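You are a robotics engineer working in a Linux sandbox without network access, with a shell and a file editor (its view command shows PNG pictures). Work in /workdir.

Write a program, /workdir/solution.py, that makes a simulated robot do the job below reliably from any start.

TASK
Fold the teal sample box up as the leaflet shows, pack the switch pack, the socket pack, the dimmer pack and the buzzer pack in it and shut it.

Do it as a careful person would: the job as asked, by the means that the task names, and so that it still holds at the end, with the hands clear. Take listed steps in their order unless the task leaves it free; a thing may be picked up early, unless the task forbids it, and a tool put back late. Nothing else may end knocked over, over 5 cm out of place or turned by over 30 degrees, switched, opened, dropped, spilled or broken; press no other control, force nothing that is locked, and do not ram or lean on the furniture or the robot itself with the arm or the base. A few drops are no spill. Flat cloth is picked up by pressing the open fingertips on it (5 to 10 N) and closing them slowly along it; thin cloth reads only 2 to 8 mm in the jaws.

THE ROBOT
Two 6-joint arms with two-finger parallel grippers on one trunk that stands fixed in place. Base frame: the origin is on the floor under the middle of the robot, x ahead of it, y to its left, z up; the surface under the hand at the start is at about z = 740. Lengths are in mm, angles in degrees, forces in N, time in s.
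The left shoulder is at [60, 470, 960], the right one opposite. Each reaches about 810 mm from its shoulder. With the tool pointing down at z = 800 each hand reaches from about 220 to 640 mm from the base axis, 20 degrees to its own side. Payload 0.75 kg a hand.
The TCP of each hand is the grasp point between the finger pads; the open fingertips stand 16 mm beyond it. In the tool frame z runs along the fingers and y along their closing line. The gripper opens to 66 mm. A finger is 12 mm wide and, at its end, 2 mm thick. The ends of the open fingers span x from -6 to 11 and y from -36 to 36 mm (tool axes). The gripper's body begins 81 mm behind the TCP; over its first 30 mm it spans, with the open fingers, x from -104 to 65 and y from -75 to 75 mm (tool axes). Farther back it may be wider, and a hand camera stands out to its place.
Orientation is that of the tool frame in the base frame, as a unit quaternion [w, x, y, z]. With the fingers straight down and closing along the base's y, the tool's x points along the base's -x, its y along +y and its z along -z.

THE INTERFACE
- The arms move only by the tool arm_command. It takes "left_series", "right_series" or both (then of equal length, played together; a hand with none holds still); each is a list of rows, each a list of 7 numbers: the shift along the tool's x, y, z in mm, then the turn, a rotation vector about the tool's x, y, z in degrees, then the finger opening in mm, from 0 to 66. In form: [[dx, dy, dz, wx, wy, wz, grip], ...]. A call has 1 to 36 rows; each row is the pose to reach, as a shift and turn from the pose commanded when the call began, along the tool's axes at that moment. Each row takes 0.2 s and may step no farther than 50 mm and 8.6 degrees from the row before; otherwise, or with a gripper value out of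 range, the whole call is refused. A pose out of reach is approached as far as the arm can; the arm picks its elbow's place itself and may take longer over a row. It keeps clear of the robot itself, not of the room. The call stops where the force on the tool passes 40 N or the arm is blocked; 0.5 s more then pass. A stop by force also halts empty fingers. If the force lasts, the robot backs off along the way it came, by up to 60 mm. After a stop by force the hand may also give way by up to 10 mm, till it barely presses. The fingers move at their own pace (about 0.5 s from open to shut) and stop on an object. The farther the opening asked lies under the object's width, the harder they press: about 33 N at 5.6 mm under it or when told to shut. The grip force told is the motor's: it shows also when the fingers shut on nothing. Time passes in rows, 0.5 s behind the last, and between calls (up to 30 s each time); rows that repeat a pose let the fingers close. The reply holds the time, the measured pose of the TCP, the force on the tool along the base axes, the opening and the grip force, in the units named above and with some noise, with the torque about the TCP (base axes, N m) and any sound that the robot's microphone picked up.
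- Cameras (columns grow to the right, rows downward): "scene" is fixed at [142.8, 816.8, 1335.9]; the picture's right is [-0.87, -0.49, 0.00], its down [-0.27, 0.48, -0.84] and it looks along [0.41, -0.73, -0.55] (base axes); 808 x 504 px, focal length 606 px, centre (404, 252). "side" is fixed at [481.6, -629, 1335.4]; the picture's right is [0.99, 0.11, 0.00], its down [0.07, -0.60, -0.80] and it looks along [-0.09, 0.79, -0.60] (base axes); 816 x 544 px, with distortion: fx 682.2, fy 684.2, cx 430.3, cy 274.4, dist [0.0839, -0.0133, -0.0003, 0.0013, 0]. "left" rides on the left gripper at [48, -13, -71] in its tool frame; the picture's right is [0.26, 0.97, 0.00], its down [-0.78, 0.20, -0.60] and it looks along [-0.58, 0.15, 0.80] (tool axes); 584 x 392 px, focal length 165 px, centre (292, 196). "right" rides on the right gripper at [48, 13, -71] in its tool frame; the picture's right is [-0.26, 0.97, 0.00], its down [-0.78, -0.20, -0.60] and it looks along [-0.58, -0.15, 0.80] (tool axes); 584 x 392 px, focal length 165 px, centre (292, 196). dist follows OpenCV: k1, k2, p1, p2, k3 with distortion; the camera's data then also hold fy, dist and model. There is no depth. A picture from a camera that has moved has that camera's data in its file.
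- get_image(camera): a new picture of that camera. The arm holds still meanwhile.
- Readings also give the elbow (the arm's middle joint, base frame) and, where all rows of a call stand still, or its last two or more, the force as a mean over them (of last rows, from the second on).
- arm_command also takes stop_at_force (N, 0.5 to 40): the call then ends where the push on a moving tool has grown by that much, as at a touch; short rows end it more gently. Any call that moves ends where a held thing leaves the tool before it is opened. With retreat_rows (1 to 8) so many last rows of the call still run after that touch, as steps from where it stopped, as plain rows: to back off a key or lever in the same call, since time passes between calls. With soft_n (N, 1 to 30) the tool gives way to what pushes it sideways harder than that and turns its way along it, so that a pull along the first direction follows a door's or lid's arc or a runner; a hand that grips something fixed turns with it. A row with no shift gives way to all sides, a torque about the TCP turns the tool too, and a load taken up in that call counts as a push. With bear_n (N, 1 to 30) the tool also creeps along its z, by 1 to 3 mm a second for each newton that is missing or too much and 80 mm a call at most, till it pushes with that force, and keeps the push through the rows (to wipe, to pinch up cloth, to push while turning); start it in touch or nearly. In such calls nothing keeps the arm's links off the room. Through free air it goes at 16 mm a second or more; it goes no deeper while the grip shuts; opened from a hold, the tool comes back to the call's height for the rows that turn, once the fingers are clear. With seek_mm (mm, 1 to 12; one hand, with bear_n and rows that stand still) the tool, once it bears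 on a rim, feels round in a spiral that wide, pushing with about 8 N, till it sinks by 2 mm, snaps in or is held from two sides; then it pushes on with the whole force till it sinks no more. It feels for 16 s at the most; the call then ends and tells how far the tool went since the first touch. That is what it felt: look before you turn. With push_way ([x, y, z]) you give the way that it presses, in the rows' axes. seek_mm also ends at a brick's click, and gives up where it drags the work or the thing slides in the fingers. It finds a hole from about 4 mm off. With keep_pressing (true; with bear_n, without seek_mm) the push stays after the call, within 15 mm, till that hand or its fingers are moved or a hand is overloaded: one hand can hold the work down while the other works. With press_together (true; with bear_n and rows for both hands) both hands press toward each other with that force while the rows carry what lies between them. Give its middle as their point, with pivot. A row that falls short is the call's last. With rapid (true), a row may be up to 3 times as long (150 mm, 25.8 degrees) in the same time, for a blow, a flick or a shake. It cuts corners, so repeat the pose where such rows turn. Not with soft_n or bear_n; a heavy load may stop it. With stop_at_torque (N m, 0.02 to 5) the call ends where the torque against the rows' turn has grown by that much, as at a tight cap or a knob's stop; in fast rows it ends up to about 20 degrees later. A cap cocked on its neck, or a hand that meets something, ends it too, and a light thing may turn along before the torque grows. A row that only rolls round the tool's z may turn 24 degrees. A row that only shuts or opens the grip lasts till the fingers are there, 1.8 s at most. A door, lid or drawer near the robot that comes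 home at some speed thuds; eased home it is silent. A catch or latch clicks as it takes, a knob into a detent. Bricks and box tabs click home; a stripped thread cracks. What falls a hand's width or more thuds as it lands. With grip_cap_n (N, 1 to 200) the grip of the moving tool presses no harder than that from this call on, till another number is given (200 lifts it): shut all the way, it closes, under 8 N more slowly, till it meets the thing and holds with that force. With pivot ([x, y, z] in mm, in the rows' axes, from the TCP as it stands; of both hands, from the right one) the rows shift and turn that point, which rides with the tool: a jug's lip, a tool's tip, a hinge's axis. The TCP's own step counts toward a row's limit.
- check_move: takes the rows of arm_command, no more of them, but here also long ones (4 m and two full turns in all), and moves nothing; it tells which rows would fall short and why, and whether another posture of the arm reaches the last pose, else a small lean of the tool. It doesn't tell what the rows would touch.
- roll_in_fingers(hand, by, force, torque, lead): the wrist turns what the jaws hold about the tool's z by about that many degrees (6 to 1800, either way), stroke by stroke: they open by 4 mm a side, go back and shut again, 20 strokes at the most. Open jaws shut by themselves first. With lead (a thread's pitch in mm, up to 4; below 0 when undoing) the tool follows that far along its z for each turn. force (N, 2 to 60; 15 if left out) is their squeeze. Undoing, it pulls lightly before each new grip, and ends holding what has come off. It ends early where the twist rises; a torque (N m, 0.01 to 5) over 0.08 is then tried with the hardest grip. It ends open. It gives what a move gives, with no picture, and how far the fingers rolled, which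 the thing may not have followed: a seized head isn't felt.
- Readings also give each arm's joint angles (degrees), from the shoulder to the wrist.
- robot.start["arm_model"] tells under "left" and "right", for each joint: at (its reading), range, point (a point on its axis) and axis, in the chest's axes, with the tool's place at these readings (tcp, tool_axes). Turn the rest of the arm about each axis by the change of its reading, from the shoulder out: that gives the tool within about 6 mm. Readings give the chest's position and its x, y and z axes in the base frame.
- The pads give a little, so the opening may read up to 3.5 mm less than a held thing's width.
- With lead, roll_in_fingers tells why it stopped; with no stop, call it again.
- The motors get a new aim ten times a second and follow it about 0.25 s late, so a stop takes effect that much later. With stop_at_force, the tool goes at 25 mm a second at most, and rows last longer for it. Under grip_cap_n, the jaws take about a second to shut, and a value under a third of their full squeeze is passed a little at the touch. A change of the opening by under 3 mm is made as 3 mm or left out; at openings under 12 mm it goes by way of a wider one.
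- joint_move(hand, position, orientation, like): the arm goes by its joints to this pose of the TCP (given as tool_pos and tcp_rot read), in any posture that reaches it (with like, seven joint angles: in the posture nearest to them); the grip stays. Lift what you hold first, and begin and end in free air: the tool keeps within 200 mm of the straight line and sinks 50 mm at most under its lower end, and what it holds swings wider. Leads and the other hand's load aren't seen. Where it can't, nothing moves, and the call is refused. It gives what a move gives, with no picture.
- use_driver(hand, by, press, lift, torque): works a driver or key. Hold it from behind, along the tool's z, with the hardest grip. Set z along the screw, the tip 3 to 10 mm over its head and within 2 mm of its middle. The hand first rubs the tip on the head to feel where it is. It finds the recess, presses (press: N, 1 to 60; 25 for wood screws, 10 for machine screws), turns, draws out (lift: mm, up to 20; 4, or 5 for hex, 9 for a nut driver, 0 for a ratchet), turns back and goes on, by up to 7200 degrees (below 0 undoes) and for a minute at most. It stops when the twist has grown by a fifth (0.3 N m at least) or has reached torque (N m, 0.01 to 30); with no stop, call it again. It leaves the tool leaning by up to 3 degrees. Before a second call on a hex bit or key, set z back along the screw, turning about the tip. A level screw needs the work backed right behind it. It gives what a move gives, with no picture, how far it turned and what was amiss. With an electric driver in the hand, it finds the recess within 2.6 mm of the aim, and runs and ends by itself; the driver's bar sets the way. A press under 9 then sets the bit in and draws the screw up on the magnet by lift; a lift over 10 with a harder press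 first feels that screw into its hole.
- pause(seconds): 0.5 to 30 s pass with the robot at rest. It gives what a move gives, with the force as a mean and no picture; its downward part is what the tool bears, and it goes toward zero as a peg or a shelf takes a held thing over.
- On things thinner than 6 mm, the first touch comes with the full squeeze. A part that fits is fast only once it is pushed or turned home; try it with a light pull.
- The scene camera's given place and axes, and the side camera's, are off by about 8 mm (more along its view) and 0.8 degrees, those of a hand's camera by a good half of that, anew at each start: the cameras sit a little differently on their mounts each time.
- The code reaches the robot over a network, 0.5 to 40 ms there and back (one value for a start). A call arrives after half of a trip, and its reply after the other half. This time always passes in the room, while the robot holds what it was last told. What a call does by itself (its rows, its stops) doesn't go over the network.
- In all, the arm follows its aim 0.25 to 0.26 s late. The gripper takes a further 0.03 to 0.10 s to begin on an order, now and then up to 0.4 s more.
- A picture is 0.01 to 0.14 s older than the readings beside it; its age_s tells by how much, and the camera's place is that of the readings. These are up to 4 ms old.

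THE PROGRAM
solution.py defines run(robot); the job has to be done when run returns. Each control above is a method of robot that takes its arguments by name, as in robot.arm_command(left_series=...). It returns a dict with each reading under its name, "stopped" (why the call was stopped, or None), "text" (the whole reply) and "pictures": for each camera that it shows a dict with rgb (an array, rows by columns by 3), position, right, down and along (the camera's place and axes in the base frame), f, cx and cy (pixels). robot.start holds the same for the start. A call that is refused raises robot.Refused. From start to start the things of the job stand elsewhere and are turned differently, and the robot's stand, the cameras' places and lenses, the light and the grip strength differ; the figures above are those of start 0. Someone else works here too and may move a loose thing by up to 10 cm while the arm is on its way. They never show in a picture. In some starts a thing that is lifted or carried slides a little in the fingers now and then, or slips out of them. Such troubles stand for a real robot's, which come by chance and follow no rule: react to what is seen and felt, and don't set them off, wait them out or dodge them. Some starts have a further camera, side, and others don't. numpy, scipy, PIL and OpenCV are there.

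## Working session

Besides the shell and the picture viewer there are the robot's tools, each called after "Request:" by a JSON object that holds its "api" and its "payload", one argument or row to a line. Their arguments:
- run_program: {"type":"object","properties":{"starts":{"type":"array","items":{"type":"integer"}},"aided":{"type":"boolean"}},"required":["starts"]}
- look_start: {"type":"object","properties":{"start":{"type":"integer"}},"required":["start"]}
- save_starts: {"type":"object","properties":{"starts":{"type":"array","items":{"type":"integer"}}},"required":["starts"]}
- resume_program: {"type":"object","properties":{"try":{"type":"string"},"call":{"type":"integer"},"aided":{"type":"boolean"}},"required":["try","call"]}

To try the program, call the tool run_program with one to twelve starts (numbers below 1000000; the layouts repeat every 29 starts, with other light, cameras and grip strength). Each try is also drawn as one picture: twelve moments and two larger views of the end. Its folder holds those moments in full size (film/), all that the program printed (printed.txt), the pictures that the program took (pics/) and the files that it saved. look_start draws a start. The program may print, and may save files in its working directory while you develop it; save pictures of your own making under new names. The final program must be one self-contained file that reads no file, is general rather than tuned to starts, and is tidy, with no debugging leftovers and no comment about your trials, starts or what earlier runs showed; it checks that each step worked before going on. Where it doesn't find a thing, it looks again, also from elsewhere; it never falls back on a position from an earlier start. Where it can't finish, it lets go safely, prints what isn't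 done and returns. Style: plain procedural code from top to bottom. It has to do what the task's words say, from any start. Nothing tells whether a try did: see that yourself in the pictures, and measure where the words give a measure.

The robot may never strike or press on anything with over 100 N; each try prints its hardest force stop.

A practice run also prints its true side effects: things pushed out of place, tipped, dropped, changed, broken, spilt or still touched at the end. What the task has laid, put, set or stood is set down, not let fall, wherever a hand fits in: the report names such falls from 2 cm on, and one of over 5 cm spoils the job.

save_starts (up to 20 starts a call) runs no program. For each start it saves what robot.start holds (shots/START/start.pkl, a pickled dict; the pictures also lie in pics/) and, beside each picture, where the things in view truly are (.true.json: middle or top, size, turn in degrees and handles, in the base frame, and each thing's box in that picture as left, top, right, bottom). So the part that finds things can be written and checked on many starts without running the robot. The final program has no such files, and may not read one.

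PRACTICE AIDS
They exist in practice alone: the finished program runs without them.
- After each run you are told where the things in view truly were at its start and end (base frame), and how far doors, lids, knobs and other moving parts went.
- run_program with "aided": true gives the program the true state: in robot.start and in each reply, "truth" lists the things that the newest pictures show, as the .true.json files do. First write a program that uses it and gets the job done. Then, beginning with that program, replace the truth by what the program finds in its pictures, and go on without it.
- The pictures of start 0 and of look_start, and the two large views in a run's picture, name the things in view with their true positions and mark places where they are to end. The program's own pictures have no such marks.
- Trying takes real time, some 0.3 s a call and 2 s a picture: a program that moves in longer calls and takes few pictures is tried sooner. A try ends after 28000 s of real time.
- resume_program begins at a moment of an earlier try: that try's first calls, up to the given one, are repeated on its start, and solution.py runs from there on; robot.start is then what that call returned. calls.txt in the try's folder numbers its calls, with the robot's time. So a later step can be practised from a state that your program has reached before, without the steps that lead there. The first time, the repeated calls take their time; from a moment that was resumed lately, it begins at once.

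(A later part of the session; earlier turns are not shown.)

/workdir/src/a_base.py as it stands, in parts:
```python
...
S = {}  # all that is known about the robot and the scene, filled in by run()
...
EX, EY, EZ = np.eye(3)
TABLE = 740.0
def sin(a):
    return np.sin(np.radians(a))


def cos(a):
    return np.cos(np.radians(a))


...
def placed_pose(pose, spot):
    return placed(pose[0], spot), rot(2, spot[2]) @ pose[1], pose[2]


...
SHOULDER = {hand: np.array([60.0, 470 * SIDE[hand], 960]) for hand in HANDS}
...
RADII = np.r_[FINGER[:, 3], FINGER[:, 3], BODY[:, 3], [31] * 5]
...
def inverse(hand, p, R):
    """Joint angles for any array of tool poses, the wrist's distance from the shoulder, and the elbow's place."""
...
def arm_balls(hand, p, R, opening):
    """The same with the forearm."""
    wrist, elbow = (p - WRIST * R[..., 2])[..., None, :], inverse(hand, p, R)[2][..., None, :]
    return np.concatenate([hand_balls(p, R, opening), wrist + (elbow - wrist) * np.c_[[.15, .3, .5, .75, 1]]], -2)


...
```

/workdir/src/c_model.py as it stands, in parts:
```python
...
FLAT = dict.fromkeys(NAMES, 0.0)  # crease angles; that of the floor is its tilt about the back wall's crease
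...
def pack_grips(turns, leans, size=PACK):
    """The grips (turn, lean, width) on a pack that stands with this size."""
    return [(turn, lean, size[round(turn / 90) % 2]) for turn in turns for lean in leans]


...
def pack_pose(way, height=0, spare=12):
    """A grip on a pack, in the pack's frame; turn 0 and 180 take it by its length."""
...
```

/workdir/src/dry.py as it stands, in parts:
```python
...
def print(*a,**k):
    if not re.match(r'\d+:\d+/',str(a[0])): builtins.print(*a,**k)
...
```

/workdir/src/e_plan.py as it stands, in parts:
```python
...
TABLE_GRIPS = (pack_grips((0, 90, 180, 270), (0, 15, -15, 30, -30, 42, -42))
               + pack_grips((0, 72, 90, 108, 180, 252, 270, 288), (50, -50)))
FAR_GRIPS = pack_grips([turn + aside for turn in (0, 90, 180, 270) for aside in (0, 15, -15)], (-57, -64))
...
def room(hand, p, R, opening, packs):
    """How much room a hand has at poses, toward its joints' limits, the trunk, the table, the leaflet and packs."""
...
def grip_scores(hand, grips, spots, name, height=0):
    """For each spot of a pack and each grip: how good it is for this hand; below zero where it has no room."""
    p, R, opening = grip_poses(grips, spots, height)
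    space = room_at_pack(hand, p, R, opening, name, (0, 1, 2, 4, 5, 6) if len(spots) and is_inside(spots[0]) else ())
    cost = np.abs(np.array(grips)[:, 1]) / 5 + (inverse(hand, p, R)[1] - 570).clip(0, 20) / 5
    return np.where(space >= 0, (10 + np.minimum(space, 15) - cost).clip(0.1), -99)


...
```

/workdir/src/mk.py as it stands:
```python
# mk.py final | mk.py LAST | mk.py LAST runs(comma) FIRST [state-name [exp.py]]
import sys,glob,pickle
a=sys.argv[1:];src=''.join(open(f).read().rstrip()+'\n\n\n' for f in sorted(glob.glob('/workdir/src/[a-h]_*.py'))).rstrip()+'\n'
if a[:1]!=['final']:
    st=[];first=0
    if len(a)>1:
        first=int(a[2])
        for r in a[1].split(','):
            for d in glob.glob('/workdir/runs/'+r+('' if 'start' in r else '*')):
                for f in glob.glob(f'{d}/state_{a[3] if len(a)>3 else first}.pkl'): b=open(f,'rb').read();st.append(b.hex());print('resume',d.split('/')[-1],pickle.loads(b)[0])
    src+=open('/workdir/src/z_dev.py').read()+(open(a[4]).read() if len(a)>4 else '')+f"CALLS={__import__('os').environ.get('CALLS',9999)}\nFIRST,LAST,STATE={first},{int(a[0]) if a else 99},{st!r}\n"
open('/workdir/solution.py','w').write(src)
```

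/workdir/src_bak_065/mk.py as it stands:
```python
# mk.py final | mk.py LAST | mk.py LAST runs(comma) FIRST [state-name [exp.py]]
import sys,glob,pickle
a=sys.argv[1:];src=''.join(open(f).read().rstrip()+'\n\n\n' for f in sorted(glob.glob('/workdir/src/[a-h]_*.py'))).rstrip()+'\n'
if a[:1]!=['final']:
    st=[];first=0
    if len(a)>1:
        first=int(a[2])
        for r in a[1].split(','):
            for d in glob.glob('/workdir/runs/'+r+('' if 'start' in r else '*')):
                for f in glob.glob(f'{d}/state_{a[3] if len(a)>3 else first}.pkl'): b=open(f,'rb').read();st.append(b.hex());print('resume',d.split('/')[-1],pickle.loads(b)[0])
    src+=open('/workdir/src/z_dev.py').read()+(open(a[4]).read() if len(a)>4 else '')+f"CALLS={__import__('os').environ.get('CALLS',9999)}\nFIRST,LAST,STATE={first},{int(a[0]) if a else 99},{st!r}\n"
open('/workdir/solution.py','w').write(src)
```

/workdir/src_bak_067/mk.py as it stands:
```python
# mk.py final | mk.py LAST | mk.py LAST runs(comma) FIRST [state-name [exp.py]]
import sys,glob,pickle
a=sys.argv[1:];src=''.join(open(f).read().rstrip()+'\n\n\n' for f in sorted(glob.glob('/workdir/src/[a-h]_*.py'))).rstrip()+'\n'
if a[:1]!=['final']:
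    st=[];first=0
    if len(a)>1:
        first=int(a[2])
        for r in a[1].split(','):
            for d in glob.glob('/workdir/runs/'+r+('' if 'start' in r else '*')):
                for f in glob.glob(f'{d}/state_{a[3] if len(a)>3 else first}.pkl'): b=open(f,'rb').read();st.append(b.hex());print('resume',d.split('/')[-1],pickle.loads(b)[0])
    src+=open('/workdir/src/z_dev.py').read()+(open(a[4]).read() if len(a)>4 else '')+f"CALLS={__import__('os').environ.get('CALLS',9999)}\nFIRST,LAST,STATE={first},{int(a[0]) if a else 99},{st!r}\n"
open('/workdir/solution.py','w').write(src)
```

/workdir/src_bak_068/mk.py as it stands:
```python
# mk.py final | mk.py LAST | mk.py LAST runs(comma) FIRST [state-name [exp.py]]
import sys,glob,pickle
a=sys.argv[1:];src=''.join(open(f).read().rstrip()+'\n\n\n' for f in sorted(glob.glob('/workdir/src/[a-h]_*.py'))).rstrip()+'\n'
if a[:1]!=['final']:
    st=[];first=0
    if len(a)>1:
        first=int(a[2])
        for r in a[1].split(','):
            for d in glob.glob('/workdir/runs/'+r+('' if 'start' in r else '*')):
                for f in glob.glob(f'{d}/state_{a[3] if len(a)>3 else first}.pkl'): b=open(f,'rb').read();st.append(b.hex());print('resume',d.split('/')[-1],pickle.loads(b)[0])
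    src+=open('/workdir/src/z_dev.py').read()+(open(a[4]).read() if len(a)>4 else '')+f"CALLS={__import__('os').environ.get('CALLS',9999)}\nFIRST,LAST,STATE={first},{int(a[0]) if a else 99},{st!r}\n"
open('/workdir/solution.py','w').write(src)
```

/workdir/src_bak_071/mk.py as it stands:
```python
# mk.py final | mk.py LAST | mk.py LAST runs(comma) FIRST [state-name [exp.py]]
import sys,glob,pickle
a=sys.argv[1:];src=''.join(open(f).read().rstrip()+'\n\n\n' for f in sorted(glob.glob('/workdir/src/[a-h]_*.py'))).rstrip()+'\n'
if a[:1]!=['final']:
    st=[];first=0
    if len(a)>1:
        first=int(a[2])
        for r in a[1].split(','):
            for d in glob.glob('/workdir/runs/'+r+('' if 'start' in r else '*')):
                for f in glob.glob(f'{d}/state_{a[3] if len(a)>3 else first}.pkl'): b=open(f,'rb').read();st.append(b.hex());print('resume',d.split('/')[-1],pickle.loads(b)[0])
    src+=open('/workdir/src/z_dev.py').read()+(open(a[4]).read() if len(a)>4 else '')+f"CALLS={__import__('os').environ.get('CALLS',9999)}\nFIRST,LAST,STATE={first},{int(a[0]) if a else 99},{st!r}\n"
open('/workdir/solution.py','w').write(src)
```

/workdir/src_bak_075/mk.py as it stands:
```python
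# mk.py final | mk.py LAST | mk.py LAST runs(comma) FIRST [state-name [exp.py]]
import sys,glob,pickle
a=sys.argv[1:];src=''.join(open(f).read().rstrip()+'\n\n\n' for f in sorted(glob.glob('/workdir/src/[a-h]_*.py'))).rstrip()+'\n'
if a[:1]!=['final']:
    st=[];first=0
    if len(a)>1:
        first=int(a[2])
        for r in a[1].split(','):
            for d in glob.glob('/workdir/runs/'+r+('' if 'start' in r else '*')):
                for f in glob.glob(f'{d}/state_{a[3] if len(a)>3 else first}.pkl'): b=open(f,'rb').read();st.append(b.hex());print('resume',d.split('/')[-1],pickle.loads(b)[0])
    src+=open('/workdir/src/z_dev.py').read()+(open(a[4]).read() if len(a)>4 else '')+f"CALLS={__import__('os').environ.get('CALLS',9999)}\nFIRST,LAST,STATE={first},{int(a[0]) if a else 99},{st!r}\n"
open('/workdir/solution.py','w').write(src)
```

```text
truly, parts that move: teal sample box left side turns from 90 (shut) to 0 (open) degrees: -0 at the start, -0 to -0 on the way, -0 at the end; teal sample box left front ear turns from 90 (shut) to 0 (open) degrees: -0 at the start, -0 to -0 on the way, -0 at the end; teal sample box left back ear turns from 90 (shut) to 0 (open) degrees: 0 at the start, 0 to 0 on the way, 0 at the end; teal sample box inner wall turns from 90 (shut) to 0 (open) degrees: -0 at the start, -0 to -0 on the way, 0 at the end; teal sample box wall top turns from 90 (shut) to 0 (open) degrees: -0 at the start, -0 to -0 on the way, 0 at the end; teal sample box front wall turns from 90 (shut) to 0 (open) degrees: -0 at the start, -0 to -0 on the way, -0 at the end; teal sample box left lid wing turns from 90 (shut) to 0 (open) degrees: 0 at the start, 0 to 0 on the way, 0 at the end; teal sample box back wall turns from 90 (shut) to 0 (open) degrees: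 -0 at the start, -0 to -0 on the way, -0 at the end
[tab 0 far 2/40] buz nomove; [tab 0 far 3/40] dim nomove; [tab 0 far 3/40] swi OUT r (270, -57) True 680 -20 41 seen 677 -23 42 BACK r (270, -57) True miss -3 -0 -1 T(668 -254 755 y61 t0) ;
[tab 0 far 3/40] soc OUT l (105, -64) True 680 20 151 seen 681 13 147 NOBACK ;
cpu 30 LS=-0 RS=-0 LF=-0 LB=0 RB=0 BW=-0 LID=0 LW=0 RW=0 FL=0

start 23: the program ran to its end; ended at 149 s after 65 calls; force stops 0; side effects: none; picture: runs/081_start23/film.png
truly, at the start (base frame, mm): teal sample box middle [444.0, 230.0, 741.0], turned -27.0 degrees; switch pack middle [374.0, -64.0, 755.0], turned -113.0 degrees; teal sample box inside top [445.0, 231.0, 743.0], turned -27.0 degrees; socket pack middle [371.0, -225.0, 755.0], turned -79.0 degrees; dimmer pack middle [532.0, 7.0, 755.0], turned -112.0 degrees; buzzer pack middle [552.0, -121.0, 755.0], turned 151.0 degrees; teal sample box left front ear middle [304.0, 196.0, 741.0], turned to -0.0 degrees (shut 90.0, open 0.0); teal sample box wall top middle [388.0, 121.0, 741.0], turned to -0.0 degrees (shut 90.0, open 0.0); teal sample box inner wall middle [375.0, 96.0, 741.0], turned to -0.0 degrees (shut 90.0, open 0.0); teal sample box front wall middle [401.0, 146.0, 741.0], turned to -0.0 degrees (shut 90.0, open 0.0); teal sample box left side middle [347.0, 280.0, 741.0], turned to -0.0 degrees (shut 90.0, open 0.0); teal sample box right front ear middle [497.0, 95.0, 741.0], turned to -0.0 degrees (shut 90.0, open 0.0); teal sample box right side middle [541.0, 180.0, 741.0], turned to -0.0 degrees (shut 90.0, open 0.0); teal sample box left back ear middle [391.0, 363.0, 741.0], turned to 0.0 degrees (shut 90.0, open 0.0); teal sample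 box back wall middle [488.0, 314.0, 741.0], turned to -0.0 degrees (shut 90.0, open 0.0); teal sample box right back ear middle [584.0, 263.0, 741.0], turned to 0.0 degrees (shut 90.0, open 0.0)
truly, at the end (base frame, mm): teal sample box middle [444.0, 230.0, 741.0], turned -27.0 degrees; switch pack middle [374.0, -64.0, 755.0], turned -113.0 degrees; teal sample box inside top [445.0, 231.0, 743.0], turned -27.0 degrees; socket pack middle [622.0, -250.0, 755.0], turned 148.0 degrees; dimmer pack middle [532.0, 7.0, 755.0], turned -112.0 degrees; buzzer pack middle [552.0, -121.0, 755.0], turned 151.0 degrees; teal sample box left side middle [347.0, 280.0, 741.0], turned to -0.0 degrees (shut 90.0, open 0.0); teal sample box left back ear middle [391.0, 363.0, 741.0], turned to 0.0 degrees (shut 90.0, open 0.0); teal sample box left front ear middle [304.0, 196.0, 741.0], turned to -0.0 degrees (shut 90.0, open 0.0); teal sample box left lid wing middle [443.0, 441.0, 741.0], turned to 0.0 degrees (shut 90.0, open 0.0); teal sample box back wall middle [488.0, 314.0, 741.0], turned to -0.0 degrees (shut 90.0, open 0.0); teal sample box front wall middle [401.0, 146.0, 741.0], turned to -0.0 degrees (shut 90.0, open 0.0); teal sample box lid middle [529.0, 393.0, 741.0], turned to -0.0 degrees (shut 90.0, open 0.0); teal sample box wall top middle [388.0, 121.0, 741.0], turned to -0.0 degrees (shut 90.0, open 0.0); teal sample box inner wall middle [375.0, 96.0, 741.0], turned to -0.0 degrees (shut 90.0, open 0.0); teal sample box right side middle [541.0, 180.0, 741.0], turned to -0.0 degrees (shut 90.0, open 0.0)
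truly, parts that move: teal sample box left front ear turns from 90 (shut) to 0 (open) degrees: -0 at the start, -0 to -0 on the way, -0 at the end; teal sample box wall top turns from 90 (shut) to 0 (open) degrees: -0 at the start, -0 to -0 on the way, -0 at the end; teal sample box inner wall turns from 90 (shut) to 0 (open) degrees: -0 at the start, -0 to -0 on the way, -0 at the end; teal sample box front wall turns from 90 (shut) to 0 (open) degrees: -0 at the start, -0 to -0 on the way, -0 at the end; teal sample box left side turns from 90 (shut) to 0 (open) degrees: -0 at the start, -0 to -0 on the way, -0 at the end; teal sample box right front ear turns from 90 (shut) to 0 (open) degrees: -0 at the start, -0 to -0 on the way, -0 at the end; teal sample box right side turns from 90 (shut) to 0 (open) degrees: -0 at the start, -0 to -0 on the way, -0 at the end; teal sample box left back ear turns from 90 (shut) to 0 (open) degrees: 0 at the start, 0 to 0 on the way, 0 at the end
[tab 0 far 2/40] buz nomove; [tab 0 far 1/40] dim nomove; [tab 0 far 5/40] swi nomove; [tab 0 far 4/40] soc OUT r (285, -64) True 720 -80 37 seen 719 -82 28 BACK r (270, -57) True miss -6 -5 -194 T(622 -250 755 y148 t0) ;
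cpu 27 LS=-0 RS=-0 LF=-0 LB=0 FW=-0 WT=-0 IW=-0 BW=-0 LID=-0 LW=0

start 24: the program ran to its end; ended at 138 s after 64 calls; force stops 0; side effects: none; picture: runs/081_start24/film.png
truly, at the start (base frame, mm): teal sample box middle [463.0, 141.0, 741.0], turned -16.0 degrees; switch pack middle [474.0, -118.0, 755.0], turned -156.0 degrees; teal sample box inside top [464.0, 143.0, 743.0], turned -16.0 degrees; socket pack middle [571.0, -191.0, 755.0], turned 66.0 degrees; dimmer pack middle [625.0, -110.0, 755.0], turned 161.0 degrees; buzzer pack middle [451.0, -264.0, 755.0], turned 24.0 degrees; teal sample box left side middle [358.0, 172.0, 741.0], turned to -0.0 degrees (shut 90.0, open 0.0); teal sample box left front ear middle [332.0, 80.0, 741.0], turned to -0.0 degrees (shut 90.0, open 0.0); teal sample box left back ear middle [385.0, 262.0, 741.0], turned to 0.0 degrees (shut 90.0, open 0.0); teal sample box front wall middle [437.0, 51.0, 741.0], turned to -0.0 degrees (shut 90.0, open 0.0); teal sample box back wall middle [489.0, 232.0, 741.0], turned to -0.0 degrees (shut 90.0, open 0.0); teal sample box wall top middle [429.0, 23.0, 741.0], turned to -0.0 degrees (shut 90.0, open 0.0); teal sample box inner wall middle [421.0, -3.0, 741.0], turned to -0.0 degrees (shut 90.0, open 0.0); teal sample box left lid wing middle [421.0, 348.0, 741.0], turned to 0.0 degrees (shut 90.0, open 0.0); teal sample box right side middle [568.0, 111.0, 741.0], turned to -0.0 degrees (shut 90.0, open 0.0); teal sample box lid middle [514.0, 317.0, 741.0], turned to -0.0 degrees (shut 90.0, open 0.0)
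truly, at the end (base frame, mm): teal sample box middle [463.0, 141.0, 741.0], turned -16.0 degrees; switch pack middle [474.0, -118.0, 755.0], turned -156.0 degrees; teal sample box inside top [464.0, 143.0, 743.0], turned -16.0 degrees; socket pack middle [596.0, -204.0, 755.0], turned 87.0 degrees; dimmer pack middle [625.0, -110.0, 755.0], turned 161.0 degrees; buzzer pack middle [451.0, -264.0, 755.0], turned 24.0 degrees; teal sample box left back ear middle [385.0, 262.0, 741.0], turned to 0.0 degrees (shut 90.0, open 0.0); teal sample box left lid wing middle [421.0, 348.0, 741.0], turned to 0.0 degrees (shut 90.0, open 0.0); teal sample box left side middle [358.0, 172.0, 741.0], turned to -0.0 degrees (shut 90.0, open 0.0); teal sample box lid middle [514.0, 317.0, 741.0], turned to -0.0 degrees (shut 90.0, open 0.0); teal sample box back wall middle [489.0, 232.0, 741.0], turned to -0.0 degrees (shut 90.0, open 0.0); teal sample box lid flap middle [538.0, 398.0, 741.0], turned to 0.0 degrees (shut 90.0, open 0.0); teal sample box left front ear middle [332.0, 80.0, 741.0], turned to -0.0 degrees (shut 90.0, open 0.0); teal sample box right lid wing middle [609.0, 293.0, 741.0], turned to 0.0 degrees (shut 90.0, open 0.0); teal sample box front wall middle [437.0, 51.0, 741.0], turned to -0.0 degrees (shut 90.0, open 0.0); teal sample box right back ear middle [594.0, 201.0, 741.0], turned to 0.0 degrees (shut 90.0, open 0.0)
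truly, parts that move: teal sample box left side turns from 90 (shut) to 0 (open) degrees: -0 at the start, -0 to -0 on the way, -0 at the end; teal sample box left front ear turns from 90 (shut) to 0 (open) degrees: -0 at the start, -0 to -0 on the way, -0 at the end; teal sample box left back ear turns from 90 (shut) to 0 (open) degrees: 0 at the start, 0 to 0 on the way, 0 at the end; teal sample box front wall turns from 90 (shut) to 0 (open) degrees: -0 at the start, -0 to -0 on the way, -0 at the end; teal sample box back wall turns from 90 (shut) to 0 (open) degrees: -0 at the start, -0 to -0 on the way, -0 at the end; teal sample box wall top turns from 90 (shut) to 0 (open) degrees: -0 at the start, -0 to -0 on the way, -0 at the end; teal sample box inner wall turns from 90 (shut) to 0 (open) degrees: -0 at the start, -0 to -0 on the way, -0 at the end; teal sample box left lid wing turns from 90 (shut) to 0 (open) degrees: 0 at the start, 0 to 0 on the way, 0 at the end
[tab 0 far 3/40] dim nomove; [tab 0 far 1/40] soc OUT r (285, -64) True 720 -80 37 seen 722 -85 23 BACK r (285, -64) True miss 4 2 -3 T(596 -204 755 y87 t0) ;
[tab 0 far 4/40] swi nomove; [tab 0 far 1/40] buz nomove; cpu 23 LS=-0 LF=-0 LB=0 RB=0 FW=-0 BW=-0 LID=-0 LW=0 RW=0 FL=0

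start 26: the program ran to its end; ended at 166 s after 78 calls; force stops 0; side effects: none; picture: runs/081_start26/film.png
truly, at the start (base frame, mm): teal sample box middle [510.0, 190.0, 741.0], turned -4.0 degrees; switch pack middle [366.0, -48.0, 755.0], turned 116.0 degrees; teal sample box inside top [510.0, 191.0, 743.0], turned -4.0 degrees; socket pack middle [613.0, -98.0, 755.0], turned -72.0 degrees; dimmer pack middle [457.0, -281.0, 755.0], turned 162.0 degrees; buzzer pack middle [557.0, -176.0, 755.0], turned -8.0 degrees; teal sample box left side middle [401.0, 197.0, 741.0], turned to -0.0 degrees (shut 90.0, open 0.0); teal sample box left front ear middle [395.0, 102.0, 741.0], turned to -0.0 degrees (shut 90.0, open 0.0); teal sample box front wall middle [504.0, 96.0, 741.0], turned to -0.0 degrees (shut 90.0, open 0.0); teal sample box wall top middle [502.0, 67.0, 741.0], turned to -0.0 degrees (shut 90.0, open 0.0); teal sample box left back ear middle [407.0, 290.0, 741.0], turned to 0.0 degrees (shut 90.0, open 0.0); teal sample box inner wall middle [500.0, 39.0, 741.0], turned to -0.0 degrees (shut 90.0, open 0.0); teal sample box back wall middle [516.0, 284.0, 741.0], turned to -0.0 degrees (shut 90.0, open 0.0); teal sample box right side middle [619.0, 183.0, 741.0], turned to -0.0 degrees (shut 90.0, open 0.0); teal sample box right front ear middle [612.0, 88.0, 741.0], turned to -0.0 degrees (shut 90.0, open 0.0); teal sample box left lid wing middle [423.0, 382.0, 741.0], turned to 0.0 degrees (shut 90.0, open 0.0)
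truly, at the end (base frame, mm): teal sample box middle [510.0, 190.0, 741.0], turned -4.0 degrees; switch pack middle [474.0, -74.0, 755.0], turned 151.0 degrees; teal sample box inside top [510.0, 191.0, 743.0], turned -4.0 degrees; socket pack middle [613.0, -98.0, 755.0], turned -72.0 degrees; dimmer pack middle [720.0, -75.0, 755.0], turned -129.0 degrees; buzzer pack middle [557.0, -176.0, 755.0], turned -8.0 degrees; teal sample box left back ear middle [407.0, 290.0, 741.0], turned to 0.0 degrees (shut 90.0, open 0.0); teal sample box left lid wing middle [423.0, 382.0, 741.0], turned to 0.0 degrees (shut 90.0, open 0.0); teal sample box left side middle [401.0, 197.0, 741.0], turned to -0.0 degrees (shut 90.0, open 0.0); teal sample box lid middle [521.0, 373.0, 741.0], turned to -0.0 degrees (shut 90.0, open 0.0); teal sample box back wall middle [516.0, 284.0, 741.0], turned to -0.0 degrees (shut 90.0, open 0.0); teal sample box lid flap middle [526.0, 457.0, 741.0], turned to 0.0 degrees (shut 90.0, open 0.0); teal sample box left front ear middle [395.0, 102.0, 741.0], turned to -0.0 degrees (shut 90.0, open 0.0); teal sample box right lid wing middle [619.0, 369.0, 741.0], turned to 0.0 degrees (shut 90.0, open 0.0); teal sample box front wall middle [504.0, 96.0, 741.0], turned to -0.0 degrees (shut 90.0, open 0.0); teal sample box right back ear middle [624.0, 276.0, 741.0], turned to 0.0 degrees (shut 90.0, open 0.0)
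truly, parts that move: teal sample box left side turns from 90 (shut) to 0 (open) degrees: -0 at the start, -0 to -0 on the way, -0 at the end; teal sample box left front ear turns from 90 (shut) to 0 (open) degrees: -0 at the start, -0 to -0 on the way, -0 at the end; teal sample box front wall turns from 90 (shut) to 0 (open) degrees: -0 at the start, -0 to -0 on the way, -0 at the end; teal sample box wall top turns from 90 (shut) to 0 (open) degrees: -0 at the start, -0 to -0 on the way, -0 at the end; teal sample box left back ear turns from 90 (shut) to 0 (open) degrees: 0 at the start, 0 to 0 on the way, 0 at the end; teal sample box inner wall turns from 90 (shut) to 0 (open) degrees: -0 at the start, -0 to -0 on the way, -0 at the end; teal sample box back wall turns from 90 (shut) to 0 (open) degrees: -0 at the start, -0 to -0 on the way, -0 at the end; teal sample box right side turns from 90 (shut) to 0 (open) degrees: -0 at the start, -0 to -0 on the way, -0 at the end
[tab 0 far 2/40] soc nomove; [tab 0 far 3/40] buz nomove; [tab 0 far 1/40] dim OUT r (75, -64) True 720 -80 216 seen 711 -82 48 NOBACK ;
[tab 0 far 7/40] swi OUT l (75, -57) True 660 0 138 seen 655 0 -33 BACK l (270, -57) True miss -5 2 -358 T(474 -74 755 y151 t0) ;
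cpu 26 LS=-0 LF=-0 LB=0 RB=0 FW=-0 BW=-0 LID=-0 LW=0 RW=0 FL=0

start 3: the program ran to its end; ended at 152 s after 65 calls; force stops 0; side effects: none; picture: runs/081_start3/film.png
truly, at the start (base frame, mm): teal sample box middle [336.0, 114.0, 741.0], turned 71.0 degrees; switch pack middle [441.0, -99.0, 755.0], turned -171.0 degrees; teal sample box inside top [335.0, 115.0, 743.0], turned 71.0 degrees; socket pack middle [588.0, -69.0, 755.0], turned -77.0 degrees; dimmer pack middle [621.0, -182.0, 755.0], turned 55.0 degrees; buzzer pack middle [629.0, 58.0, 755.0], turned 75.0 degrees; teal sample box back wall middle [247.0, 144.0, 741.0], turned to -0.0 degrees (shut 90.0, open 0.0); teal sample box right side middle [371.0, 218.0, 741.0], turned to -0.0 degrees (shut 90.0, open 0.0); teal sample box front wall middle [426.0, 84.0, 741.0], turned to -0.0 degrees (shut 90.0, open 0.0); teal sample box right back ear middle [283.0, 247.0, 741.0], turned to 0.0 degrees (shut 90.0, open 0.0); teal sample box left side middle [301.0, 11.0, 741.0], turned to -0.0 degrees (shut 90.0, open 0.0); teal sample box wall top middle [453.0, 75.0, 741.0], turned to -0.0 degrees (shut 90.0, open 0.0); teal sample box right front ear middle [461.0, 187.0, 741.0], turned to -0.0 degrees (shut 90.0, open 0.0); teal sample box left back ear middle [213.0, 41.0, 741.0], turned to 0.0 degrees (shut 90.0, open 0.0); teal sample box inner wall middle [479.0, 66.0, 741.0], turned to -0.0 degrees (shut 90.0, open 0.0); teal sample box left front ear middle [391.0, -20.0, 741.0], turned to -0.0 degrees (shut 90.0, open 0.0)
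truly, at the end (base frame, mm): teal sample box middle [336.0, 114.0, 741.0], turned 71.0 degrees; switch pack middle [441.0, -99.0, 755.0], turned -171.0 degrees; teal sample box inside top [335.0, 115.0, 743.0], turned 71.0 degrees; socket pack middle [588.0, -69.0, 755.0], turned -77.0 degrees; dimmer pack middle [588.0, -213.0, 755.0], turned -31.0 degrees; buzzer pack middle [629.0, 58.0, 755.0], turned 75.0 degrees; teal sample box right back ear middle [283.0, 247.0, 741.0], turned to 0.0 degrees (shut 90.0, open 0.0); leaflet middle [527.0, 352.0, 873.0], turned -36.0 degrees; teal sample box right lid wing middle [191.0, 267.0, 741.0], turned to 0.0 degrees (shut 90.0, open 0.0); teal sample box right side middle [371.0, 218.0, 741.0], turned to -0.0 degrees (shut 90.0, open 0.0); teal sample box back wall middle [247.0, 144.0, 741.0], turned to -0.0 degrees (shut 90.0, open 0.0); teal sample box lid middle [163.0, 173.0, 741.0], turned to -0.0 degrees (shut 90.0, open 0.0); teal sample box right front ear middle [461.0, 187.0, 741.0], turned to -0.0 degrees (shut 90.0, open 0.0); teal sample box front wall middle [426.0, 84.0, 741.0], turned to -0.0 degrees (shut 90.0, open 0.0); teal sample box wall top middle [453.0, 75.0, 741.0], turned to -0.0 degrees (shut 90.0, open 0.0); teal sample box left lid wing middle [128.0, 81.0, 741.0], turned to 0.0 degrees (shut 90.0, open 0.0)
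truly, parts that move: teal sample box back wall turns from 90 (shut) to 0 (open) degrees: -0 at the start, -0 to -0 on the way, -0 at the end; teal sample box right side turns from 90 (shut) to 0 (open) degrees: -0 at the start, -0 to -0 on the way, -0 at the end; teal sample box front wall turns from 90 (shut) to 0 (open) degrees: -0 at the start, -0 to -0 on the way, -0 at the end; teal sample box right back ear turns from 90 (shut) to 0 (open) degrees: 0 at the start, 0 to 0 on the way, 0 at the end; teal sample box left side turns from 90 (shut) to 0 (open) degrees: -0 at the start, -0 to -0 on the way, -0 at the end; teal sample box wall top turns from 90 (shut) to 0 (open) degrees: -0 at the start, -0 to -0 on the way, -0 at the end; teal sample box right front ear turns from 90 (shut) to 0 (open) degrees: -0 at the start, -0 to -0 on the way, -0 at the end; teal sample box left back ear turns from 90 (shut) to 0 (open) degrees: 0 at the start, 0 to 0 on the way, 0 at the end
[tab 0 far 1/40] buz nomove; [tab 0 far 1/40] dim OUT r (285, -57) True 760 -160 25 seen 756 -165 19 BACK r (270, -57) True miss -3 2 -361 T(588 -213 755 y-31 t0) ;
[tab 0 far 2/40] soc nomove; [tab 0 far 2/40] swi nomove; cpu 32 RS=-0 RF=-0 RB=0 FW=-0 WT=-0 BW=-0 LID=-0 LW=0 RW=0

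start 13: the program ran to its end; ended at 109 s after 32 calls; force stops 0; side effects: none; picture: runs/081_start13/film.png
truly, at the start (base frame, mm): teal sample box middle [321.0, 156.0, 741.0], turned 18.0 degrees; switch pack middle [470.0, -73.0, 755.0], turned 93.0 degrees; teal sample box inside top [320.0, 158.0, 743.0], turned 18.0 degrees; socket pack middle [594.0, 129.0, 755.0], turned 79.0 degrees; dimmer pack middle [521.0, 12.0, 755.0], turned -125.0 degrees; buzzer pack middle [675.0, -152.0, 755.0], turned -156.0 degrees; teal sample box inner wall middle [368.0, 14.0, 741.0], turned to 0.0 degrees (shut 90.0, open 0.0); teal sample box wall top middle [359.0, 40.0, 741.0], turned to -0.0 degrees (shut 90.0, open 0.0); teal sample box left front ear middle [247.0, 32.0, 741.0], turned to -0.0 degrees (shut 90.0, open 0.0); teal sample box front wall middle [350.0, 67.0, 741.0], turned to -0.0 degrees (shut 90.0, open 0.0); teal sample box back wall middle [291.0, 246.0, 741.0], turned to -0.0 degrees (shut 90.0, open 0.0); teal sample box right back ear middle [395.0, 280.0, 741.0], turned to 0.0 degrees (shut 90.0, open 0.0); teal sample box right side middle [424.0, 191.0, 741.0], turned to -0.0 degrees (shut 90.0, open 0.0); leaflet middle [504.0, 434.0, 873.0], turned -61.0 degrees; teal sample box lid middle [263.0, 330.0, 741.0], turned to -0.0 degrees (shut 90.0, open 0.0); teal sample box right lid wing middle [355.0, 364.0, 741.0], turned to 0.0 degrees (shut 90.0, open 0.0)
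truly, at the end (base frame, mm): teal sample box middle [321.0, 156.0, 741.0], turned 18.0 degrees; switch pack middle [470.0, -73.0, 755.0], turned 93.0 degrees; teal sample box inside top [320.0, 158.0, 743.0], turned 18.0 degrees; socket pack middle [594.0, 129.0, 755.0], turned 79.0 degrees; dimmer pack middle [521.0, 12.0, 755.0], turned -125.0 degrees; buzzer pack middle [675.0, -152.0, 755.0], turned -156.0 degrees; teal sample box lid middle [263.0, 330.0, 741.0], turned to -0.0 degrees (shut 90.0, open 0.0); teal sample box right lid wing middle [355.0, 364.0, 741.0], turned to 0.0 degrees (shut 90.0, open 0.0); teal sample box lid flap middle [236.0, 411.0, 741.0], turned to 0.0 degrees (shut 90.0, open 0.0); teal sample box back wall middle [291.0, 246.0, 741.0], turned to -0.0 degrees (shut 90.0, open 0.0); teal sample box right back ear middle [395.0, 280.0, 741.0], turned to 0.0 degrees (shut 90.0, open 0.0); leaflet middle [504.0, 434.0, 873.0], turned -61.0 degrees; teal sample box left lid wing middle [169.0, 302.0, 741.0], turned to 0.0 degrees (shut 90.0, open 0.0); teal sample box left back ear middle [188.0, 211.0, 741.0], turned to 0.0 degrees (shut 90.0, open 0.0); teal sample box right side middle [424.0, 191.0, 741.0], turned to -0.0 degrees (shut 90.0, open 0.0); teal sample box left side middle [217.0, 122.0, 741.0], turned to -0.0 degrees (shut 90.0, open 0.0)
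truly, parts that move: teal sample box inner wall turns from 90 (shut) to 0 (open) degrees: 0 at the start, 0 to 0 on the way, 0 at the end; teal sample box wall top turns from 90 (shut) to 0 (open) degrees: -0 at the start, -0 to -0 on the way, -0 at the end; teal sample box left front ear turns from 90 (shut) to 0 (open) degrees: -0 at the start, -0 to -0 on the way, -0 at the end; teal sample box front wall turns from 90 (shut) to 0 (open) degrees: -0 at the start, -0 to -0 on the way, -0 at the end; teal sample box back wall turns from 90 (shut) to 0 (open) degrees: -0 at the start, -0 to -0 on the way, -0 at the end; teal sample box right back ear turns from 90 (shut) to 0 (open) degrees: 0 at the start, 0 to 0 on the way, 0 at the end; teal sample box right side turns from 90 (shut) to 0 (open) degrees: -0 at the start, -0 to -0 on the way, -0 at the end; teal sample box lid turns from 90 (shut) to 0 (open) degrees: -0 at the start, -0 to -0 on the way, -0 at the end
[tab 0 far 1/40] buz nomove; [tab 0 far 2/40] soc nomove; [tab 0 far 0/40] dim nomove; [tab 0 far 1/40] swi nomove; cpu 30 LS=-0 RS=-0 LB=0 RB=0 BW=-0 LID=-0 LW=0 RW=0 FL=0

start 25: the program ran to its end; ended at 111 s after 31 calls; force stops 0; side effects: none; picture: runs/081_start25/film.png
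truly, at the start (base frame, mm): teal sample box middle [345.0, 157.0, 741.0], turned 48.0 degrees; switch pack middle [575.0, -242.0, 755.0], turned -52.0 degrees; teal sample box inside top [344.0, 158.0, 743.0], turned 48.0 degrees; socket pack middle [451.0, -154.0, 755.0], turned 45.0 degrees; dimmer pack middle [622.0, -74.0, 755.0], turned -81.0 degrees; buzzer pack middle [622.0, 56.0, 755.0], turned 130.0 degrees; teal sample box right side middle [418.0, 239.0, 741.0], turned to -0.0 degrees (shut 90.0, open 0.0); teal sample box back wall middle [275.0, 220.0, 741.0], turned to -0.0 degrees (shut 90.0, open 0.0); teal sample box right back ear middle [348.0, 301.0, 741.0], turned to 0.0 degrees (shut 90.0, open 0.0); teal sample box front wall middle [415.0, 94.0, 741.0], turned to -0.0 degrees (shut 90.0, open 0.0); teal sample box right front ear middle [489.0, 175.0, 741.0], turned to -0.0 degrees (shut 90.0, open 0.0); teal sample box wall top middle [436.0, 75.0, 741.0], turned to -0.0 degrees (shut 90.0, open 0.0); teal sample box left side middle [272.0, 76.0, 741.0], turned to -0.0 degrees (shut 90.0, open 0.0); leaflet middle [531.0, 371.0, 873.0], turned -40.0 degrees; teal sample box inner wall middle [457.0, 57.0, 741.0], turned to -0.0 degrees (shut 90.0, open 0.0); teal sample box left back ear middle [203.0, 139.0, 741.0], turned to 0.0 degrees (shut 90.0, open 0.0)
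truly, at the end (base frame, mm): teal sample box middle [345.0, 157.0, 741.0], turned 48.0 degrees; switch pack middle [575.0, -242.0, 755.0], turned -52.0 degrees; teal sample box inside top [344.0, 158.0, 743.0], turned 48.0 degrees; socket pack middle [451.0, -154.0, 755.0], turned 45.0 degrees; dimmer pack middle [622.0, -74.0, 755.0], turned -81.0 degrees; buzzer pack middle [622.0, 56.0, 755.0], turned 130.0 degrees; teal sample box right lid wing middle [272.0, 355.0, 741.0], turned to 0.0 degrees (shut 90.0, open 0.0); teal sample box right back ear middle [348.0, 301.0, 741.0], turned to 0.0 degrees (shut 90.0, open 0.0); teal sample box lid middle [209.0, 280.0, 741.0], turned to -0.0 degrees (shut 90.0, open 0.0); teal sample box back wall middle [275.0, 220.0, 741.0], turned to -0.0 degrees (shut 90.0, open 0.0); leaflet middle [531.0, 371.0, 873.0], turned -40.0 degrees; teal sample box lid flap middle [146.0, 336.0, 741.0], turned to 0.0 degrees (shut 90.0, open 0.0); teal sample box right side middle [418.0, 239.0, 741.0], turned to -0.0 degrees (shut 90.0, open 0.0); teal sample box left lid wing middle [141.0, 209.0, 741.0], turned to 0.0 degrees (shut 90.0, open 0.0); teal sample box left back ear middle [203.0, 139.0, 741.0], turned to 0.0 degrees (shut 90.0, open 0.0); teal sample box right front ear middle [489.0, 175.0, 741.0], turned to -0.0 degrees (shut 90.0, open 0.0)
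truly, parts that move: teal sample box right side turns from 90 (shut) to 0 (open) degrees: -0 at the start, -0 to -0 on the way, -0 at the end; teal sample box back wall turns from 90 (shut) to 0 (open) degrees: -0 at the start, -0 to -0 on the way, -0 at the end; teal sample box right back ear turns from 90 (shut) to 0 (open) degrees: 0 at the start, 0 to 0 on the way, 0 at the end; teal sample box front wall turns from 90 (shut) to 0 (open) degrees: -0 at the start, -0 to -0 on the way, -0 at the end; teal sample box right front ear turns from 90 (shut) to 0 (open) degrees: -0 at the start, -0 to -0 on the way, -0 at the end; teal sample box wall top turns from 90 (shut) to 0 (open) degrees: -0 at the start, -0 to -0 on the way, -0 at the end; teal sample box left side turns from 90 (shut) to 0 (open) degrees: -0 at the start, -0 to -0 on the way, -0 at the end; teal sample box inner wall turns from 90 (shut) to 0 (open) degrees: -0 at the start, -0 to -0 on the way, -0 at the end
[tab 0 far 4/40] buz nomove; [tab 0 far 1/40] dim nomove; [tab 0 far 4/40] swi nomove; [tab 0 far 1/40] soc nomove; cpu 33 RS=-0 RF=-0 LB=0 RB=0 BW=-0 LID=-0 LW=0 RW=0 FL=0

start 28: the program ran to its end; ended at 152 s after 74 calls; force stops 0; side effects: none; picture: runs/081_start28/film.png
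truly, at the start (base frame, mm): teal sample box middle [268.0, 348.0, 741.0], turned 33.0 degrees; switch pack middle [439.0, -90.0, 755.0], turned 27.0 degrees; teal sample box inside top [267.0, 350.0, 743.0], turned 33.0 degrees; socket pack middle [281.0, 77.0, 755.0], turned 102.0 degrees; dimmer pack middle [451.0, 100.0, 755.0], turned -33.0 degrees; buzzer pack middle [533.0, 56.0, 755.0], turned -78.0 degrees; leaflet middle [454.0, 534.0, 873.0], turned -53.0 degrees; teal sample box right front ear middle [412.0, 329.0, 741.0], turned to -0.0 degrees (shut 90.0, open 0.0); teal sample box right side middle [360.0, 408.0, 741.0], turned to -0.0 degrees (shut 90.0, open 0.0); teal sample box front wall middle [320.0, 269.0, 741.0], turned to -0.0 degrees (shut 90.0, open 0.0); teal sample box wall top middle [336.0, 246.0, 741.0], turned to -0.0 degrees (shut 90.0, open 0.0); teal sample box right back ear middle [308.0, 486.0, 741.0], turned to 0.0 degrees (shut 90.0, open 0.0); teal sample box inner wall middle [351.0, 222.0, 741.0], turned to -0.0 degrees (shut 90.0, open 0.0); teal sample box back wall middle [216.0, 427.0, 741.0], turned to -0.0 degrees (shut 90.0, open 0.0); teal sample box left front ear middle [229.0, 209.0, 741.0], turned to -0.0 degrees (shut 90.0, open 0.0); marker pen middle [706.0, 352.0, 749.0], turned 39.0 degrees
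truly, at the end (base frame, mm): teal sample box middle [268.0, 348.0, 741.0], turned 33.0 degrees; switch pack middle [730.0, -103.0, 755.0], turned 43.0 degrees; teal sample box inside top [267.0, 350.0, 743.0], turned 33.0 degrees; socket pack middle [281.0, 77.0, 755.0], turned 102.0 degrees; dimmer pack middle [451.0, 100.0, 755.0], turned -33.0 degrees; buzzer pack middle [553.0, 117.0, 755.0], turned -61.0 degrees; teal sample box front wall middle [320.0, 269.0, 741.0], turned to -0.0 degrees (shut 90.0, open 0.0); teal sample box right side middle [360.0, 408.0, 741.0], turned to -0.0 degrees (shut 90.0, open 0.0); teal sample box wall top middle [336.0, 246.0, 741.0], turned to -0.0 degrees (shut 90.0, open 0.0); teal sample box right front ear middle [412.0, 329.0, 741.0], turned to -0.0 degrees (shut 90.0, open 0.0); teal sample box back wall middle [216.0, 427.0, 741.0], turned to -0.0 degrees (shut 90.0, open 0.0); teal sample box inner wall middle [351.0, 222.0, 741.0], turned to -0.0 degrees (shut 90.0, open 0.0); teal sample box left side middle [177.0, 288.0, 741.0], turned to -0.0 degrees (shut 90.0, open 0.0); teal sample box right back ear middle [308.0, 486.0, 741.0], turned to 0.0 degrees (shut 90.0, open 0.0); teal sample box left front ear middle [229.0, 209.0, 741.0], turned to -0.0 degrees (shut 90.0, open 0.0); leaflet middle [454.0, 534.0, 873.0], turned -53.0 degrees
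truly, parts that move: teal sample box right front ear turns from 90 (shut) to 0 (open) degrees: -0 at the start, -0 to -0 on the way, -0 at the end; teal sample box right side turns from 90 (shut) to 0 (open) degrees: -0 at the start, -0 to -0 on the way, -0 at the end; teal sample box front wall turns from 90 (shut) to 0 (open) degrees: -0 at the start, -0 to -0 on the way, -0 at the end; teal sample box wall top turns from 90 (shut) to 0 (open) degrees: -0 at the start, -0 to -0 on the way, -0 at the end; teal sample box right back ear turns from 90 (shut) to 0 (open) degrees: 0 at the start, 0 to 0 on the way, 0 at the end; teal sample box inner wall turns from 90 (shut) to 0 (open) degrees: -0 at the start, -0 to -0 on the way, -0 at the end; teal sample box back wall turns from 90 (shut) to 0 (open) degrees: -0 at the start, -0 to -0 on the way, -0 at the end; teal sample box left front ear turns from 90 (shut) to 0 (open) degrees: -0 at the start, -0 to -0 on the way, -0 at the end
[tab 0 far 4/40] buz OUT l (75, -57) True 680 20 142 seen 679 25 149 BACK l (75, -57) True miss 2 -2 -0 T(553 117 755 y-61 t0) ;
[tab 0 far 1/40] dim nomove; [tab 0 far 4/40] swi OUT r (255, -57) True 730 -100 32 seen 733 -96 47 NOBACK ;
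cpu 25 LS=-0 RS=-0 LF=-0 RF=-0 RB=0 FW=-0 WT=-0 IW=-0 BW=-0
```

```bash
cd /workdir/src; python3 mk.py final; cat > /tmp/cov.py <<'EOF'
import glob,pickle
exec(''.join(open(f).read()+'\n\n' for f in sorted(glob.glob('/workdir/src/[a-h]_*.py'))))
np.set_printoptions(precision=2,suppress=True,linewidth=200)
S.update(box=np.array([400.,400,0]),packs={},leaflet=None,edge=np.array([200.,0,0]),angles=dict(FLAT),stance={},packed={})
hand='right'
def cov(grips,D,az=37):
    c=SHOULDER[hand][:2]+D*np.array([cos(az),sin(az)])
    sp=np.array([[*c,y] for y in range(0,180,5)],float)
    return (grip_scores(hand,grips,sp,'x').max(1)>0).mean()
T=lambda asides,leans:pack_grips([t+a for t in (0,90,180,270) for a in asides],leans)
sets={'table':TABLE_GRIPS,'far':FAR_GRIPS,'57':T((0,15,-15),(-57,)),'64':T((0,15,-15),(-64,)),'70':T((0,15,-15),(-70,)),'+30':T((0,15,-15,30,-30),(-57,-64)),'+30,70':T((0,15,-15,30,-30),(-57,-64,-70))}
Ds=range(720,811,10);print(list(Ds))
for k,g in sets.items(): print(k.ljust(7),np.array([cov(g,D) for D in Ds]))
for lean in (-57,-64,-70):
  for D in (760,780,790):
    c=SHOULDER[hand][:2]+D*np.array([cos(37),sin(37)])
    for off in (0,20,40):
        p,R,o=placed_pose(pack_pose((270,lean,42.)),np.r_[c,37+off]);q,st,_=inverse(hand,p,R);b=arm_balls(hand,p,R,o)
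        print(lean,D,off,q.round(),round(st),'table',round((b[8:,2]-TABLE+8-RADII[8:]).min(),1),'room',room(hand,p,R,o,())[0].round(1),room(hand,p+70*EZ,R,o,())[0].round(1),inverse(hand,p+70*EZ,R)[0].round())
EOF
python3 /tmp/cov.py
```

```text
[720, 730, 740, 750, 760, 770, 780, 790, 800, 810]
table   [0.78 0.58 0.   0.   0.   0.   0.   0.   0.   0.  ]
far     [1.   1.   0.89 0.75 0.58 0.   0.   0.   0.   0.  ]
57      [1.   1.   0.89 0.72 0.47 0.   0.   0.   0.   0.  ]
64      [1.   1.   0.89 0.75 0.47 0.   0.   0.   0.   0.  ]
70      [0. 0. 0. 0. 0. 0. 0. 0. 0. 0.]
+30     [1.   1.   1.   1.   0.81 0.   0.   0.   0.   0.  ]
+30,70  [1.   1.   1.   1.   0.81 0.   0.   0.   0.   0.  ]
-57 760 0 [37. 68. 49. -0.  6.  0.] 573 table 19.7 room 4.2 16.6 [37. 59. 52. -0. 11.  0.]
-57 760 20 [ 30.  73.  39.  59.  26. -71.] 588 table 19.7 room -5.4 12.1 [ 30.  64.  43.  51.  29. -63.]
-57 760 40 [ 26.  86.  11.  54.  54. -73.] 630 table 19.7 room -32.0 -21.8 [ 26.  80.  11.  51.  58. -67.]
-57 780 0 [37. 75. 35. -0. 13.  0.] 593 table 19.7 room -9.1 8.8 [37. 66. 40. -0. 18.  0.]
-57 780 20 [ 31.  86.  11.  40.  35. -50.] 608 table 19.7 room -32.6 -7.4 [ 31.  74.  23.  40.  36. -49.]
-57 780 40 [ 26.  86.  11.  54.  54. -73.] 649 table 19.7 room -46.2 -41.4 [ 26.  80.  11.  51.  58. -67.]
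-57 790 0 [37. 80. 23. -0. 19.  0.] 602 table 19.7 room -20.6 -0.2 [37. 70. 31. -0. 22.  0.]
-57 790 20 [ 31.  86.  11.  40.  35. -49.] 617 table 19.7 room -32.3 -19.3 [ 31.  80.  11.  35.  40. -43.]
-57 790 40 [ 26.  86.  11.  54.  54. -73.] 659 table 19.7 room -55.9 -51.2 [ 26.  80.  11.  50.  58. -67.]
-64 760 0 [  37.   68.   55. -180.    6.  180.] 563 table 6.3 room -10.0 -10.0 [  37.   59.   59. -180.    1.  180.]
-64 760 20 [ 30.  72.  45.  87.  24. -99.] 580 table 6.3 room -4.3 14.4 [ 30.  63.  50.  77.  25. -88.]
-64 760 40 [ 25.  88.  11.  64.  52. -81.] 625 table 6.3 room -36.3 -23.5 [ 25.  82.  11.  60.  55. -74.]
-64 780 0 [  37.   73.   43. -180.    0.  180.] 583 table 6.3 room -10.0 2.3 [37. 64. 48. -0.  4.  0.]
-64 780 20 [ 30.  80.  28.  68.  26. -78.] 599 table 6.3 room -20.3 1.1 [ 30.  69.  36.  63.  27. -73.]
-64 780 40 [ 25.  88.  11.  64.  52. -81.] 644 table 6.3 room -41.1 -33.8 [ 25.  82.  11.  60.  55. -74.]
-64 790 0 [37. 77. 35. -0.  4.  0.] 593 table 6.3 room -13.6 6.3 [37. 67. 42. -0.  8.  0.]
-64 790 20 [ 30.  88.  11.  54.  30. -62.] 609 table 6.3 room -36.8 -9.6 [ 30.  75.  25.  54.  30. -63.]
-64 790 40 [ 25.  88.  11.  64.  52. -81.] 654 table 6.3 room -50.8 -43.6 [ 25.  82.  11.  60.  55. -74.]
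-70 760 0 [  37.   69.   57. -180.   16.  180.] 558 table -5.2 room -10.0 -10.0 [  37.   59.   62. -180.   11.  180.]
-70 760 20 [  29.   73.   48.  107.   27. -119.] 576 table -5.2 room -6.2 13.7 [  29.   63.   54.   99.   26. -110.]
-70 760 40 [ 24.  90.  11.  73.  52. -89.] 623 table -5.2 room -40.3 -27.4 [ 24.  84.  11.  69.  54. -81.]
-70 780 0 [  37.   74.   46. -180.   10.  180.] 578 table -5.2 room -10.0 -10.0 [  37.   64.   52. -180.    6.  180.]
-70 780 20 [  30.   80.   33.   91.   26. -101.] 595 table -5.2 room -19.9 2.2 [ 30.  69.  42.  86.  26. -96.]
-70 780 40 [ 24.  90.  11.  73.  51. -88.] 642 table -5.2 room -39.6 -29.6 [ 24.  84.  11.  69.  53. -81.]
-70 790 0 [  37.   77.   39. -180.    6.  180.] 588 table -5.2 room -13.7 -10.0 [  37.   66.   47. -180.    3.  180.]
-70 790 20 [ 30.  87.  18.  75.  26. -84.] 605 table -5.2 room -34.2 -5.7 [ 30.  73.  33.  78.  26. -86.]
-70 790 40 [ 25.  90.  11.  73.  51. -88.] 652 table -5.2 room -48.8 -39.3 [ 25.  83.  11.  68.  53. -81.]
```

```bash
cd /workdir/src; (timeout 560 python3 study.py $(seq 0 2 28) > /tmp/s0.txt 2>&1 &) ; timeout 560 python3 study.py $(seq 1 2 28) > /tmp/s1.txt 2>&1; sleep 20; cat /tmp/s0.txt /tmp/s1.txt | sort -n | cut -c1-170
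```

```text
0 ->[376. 159.  15.]L1 roR16 ->[437. 159.  16.]L1 liL27 10
1 lsL7 ->[358. 156.  15.]L1 roR22 ->[393. 133.   0.]L1 liL39 11
2 ->[338. 141.  16.]L1 roR15 ->[398. 121.   0.]L1 liL39 6
3 ->[382. -20.  31.]L1 roR17 ->[354. -16. -16.]L1 ->[388. -19.  16.]L1 liL10 7
4 ->[379.  81. -31.]L1 roR18 ->[354.  41. -14.]L1 liL28 8
5 ->[345. 140.  15.]L1 roR16 ->[391. 115.   0.]L1 liL39 7
6 ->[351. 161.  16.]L1 roR12 ->[439. 164.  14.]L1 liL26 6
7 ->[374. 158.  14.]L1 ->[377. 164.  14.]L1 lsL6 roR12 ->[440. 164.  14.]L1 liL26 12
8 lsL3 ->[362. 131.  -0.]L1 roR18 ->[401. 118.   2.]L1 liL39 11
9 ->[ 367.  156. -347.]L2 lfR6 roR19 ->[ 394.  140. -359.]L1 liL39 17
10 ->[394. 133.  15.]L1 roR10 ->[409. 120.   2.]L1 liL39 5
11 ->[354. 139.  -1.]L1 roR14 ->[397. 123.  -0.]L1 liL39 10
12 ->[375. 159.  15.]L1 lsL4 roR16 ->[441. 158.  15.]L1 liL27 11
13 ->[377. 119.  31.]L1 ->[339. 139.  14.]L1 roR20 ->[323.  94.  -1.]L1 ->[487.   6.  45.]L1 ->[428.  19.  16.]L1 liL28 13
14 lfL6 ->[383. 160.  14.]L1 roR13 ->[440. 156.  16.]L1 liL27 12
15 ->[368. 157.  15.]L1 roR19 ->[442. 161.  14.]L1 liL27 14
16 inL6 ->[355. 158.  15.]L1 roR4 ->[446. 151.  15.]L1 liL28 8
17 ->[379. 118.  15.]L1 roR20 ->[394. 120.  -1.]L1 liL39 6
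18 ->[334. 180.  30.]L1 roR7 ->[444. 183.  15.]L1 liL16 5
19 ->[382. 155.  15.]L1 lfL7 roR17 ->[435. 158.  14.]L1 liL20 12
20 ->[379. 160.  15.]L2 lfL7 inL5 roR15 ->[442. 157.  14.]L1 liL28 12
21 ->[397. 137.  14.]L1 roR9 ->[412. 117.   0.]L1 liL39 5
22 ->[372.  78. -29.]L1 roR8 ->[371.  31. -14.]L1 liL32 11
23 ->[402.  48. -16.]L1 roR19 liL30 5
24 lsL3 ->[388. 162.  16.]L1 lfL6 roR11 ->[436. 158.  15.]L1 liL18 12
25 rfL-0 ->[396. -40.  30.]L1 roR20 ->[354.  -2. -13.]L1 ->[347.   2.  -0.]L1 liL16 8
26 lsL3 ->[448. 219. -16.]L1 ->[395. 135.  30.]L1 roR26 ->[417. 124.   3.]L1 liL36 15
27 roR11 ->[443. 156.  15.]L1 liL27 5
28 ->[362. 301.  45.]L1 ->[346.   3.  -2.]L2 ->[347.  -1.  13.]L1 roR18 ->[346.  48. -14.]L1 ->[351.  38.  -0.]L1 liL19 18
```

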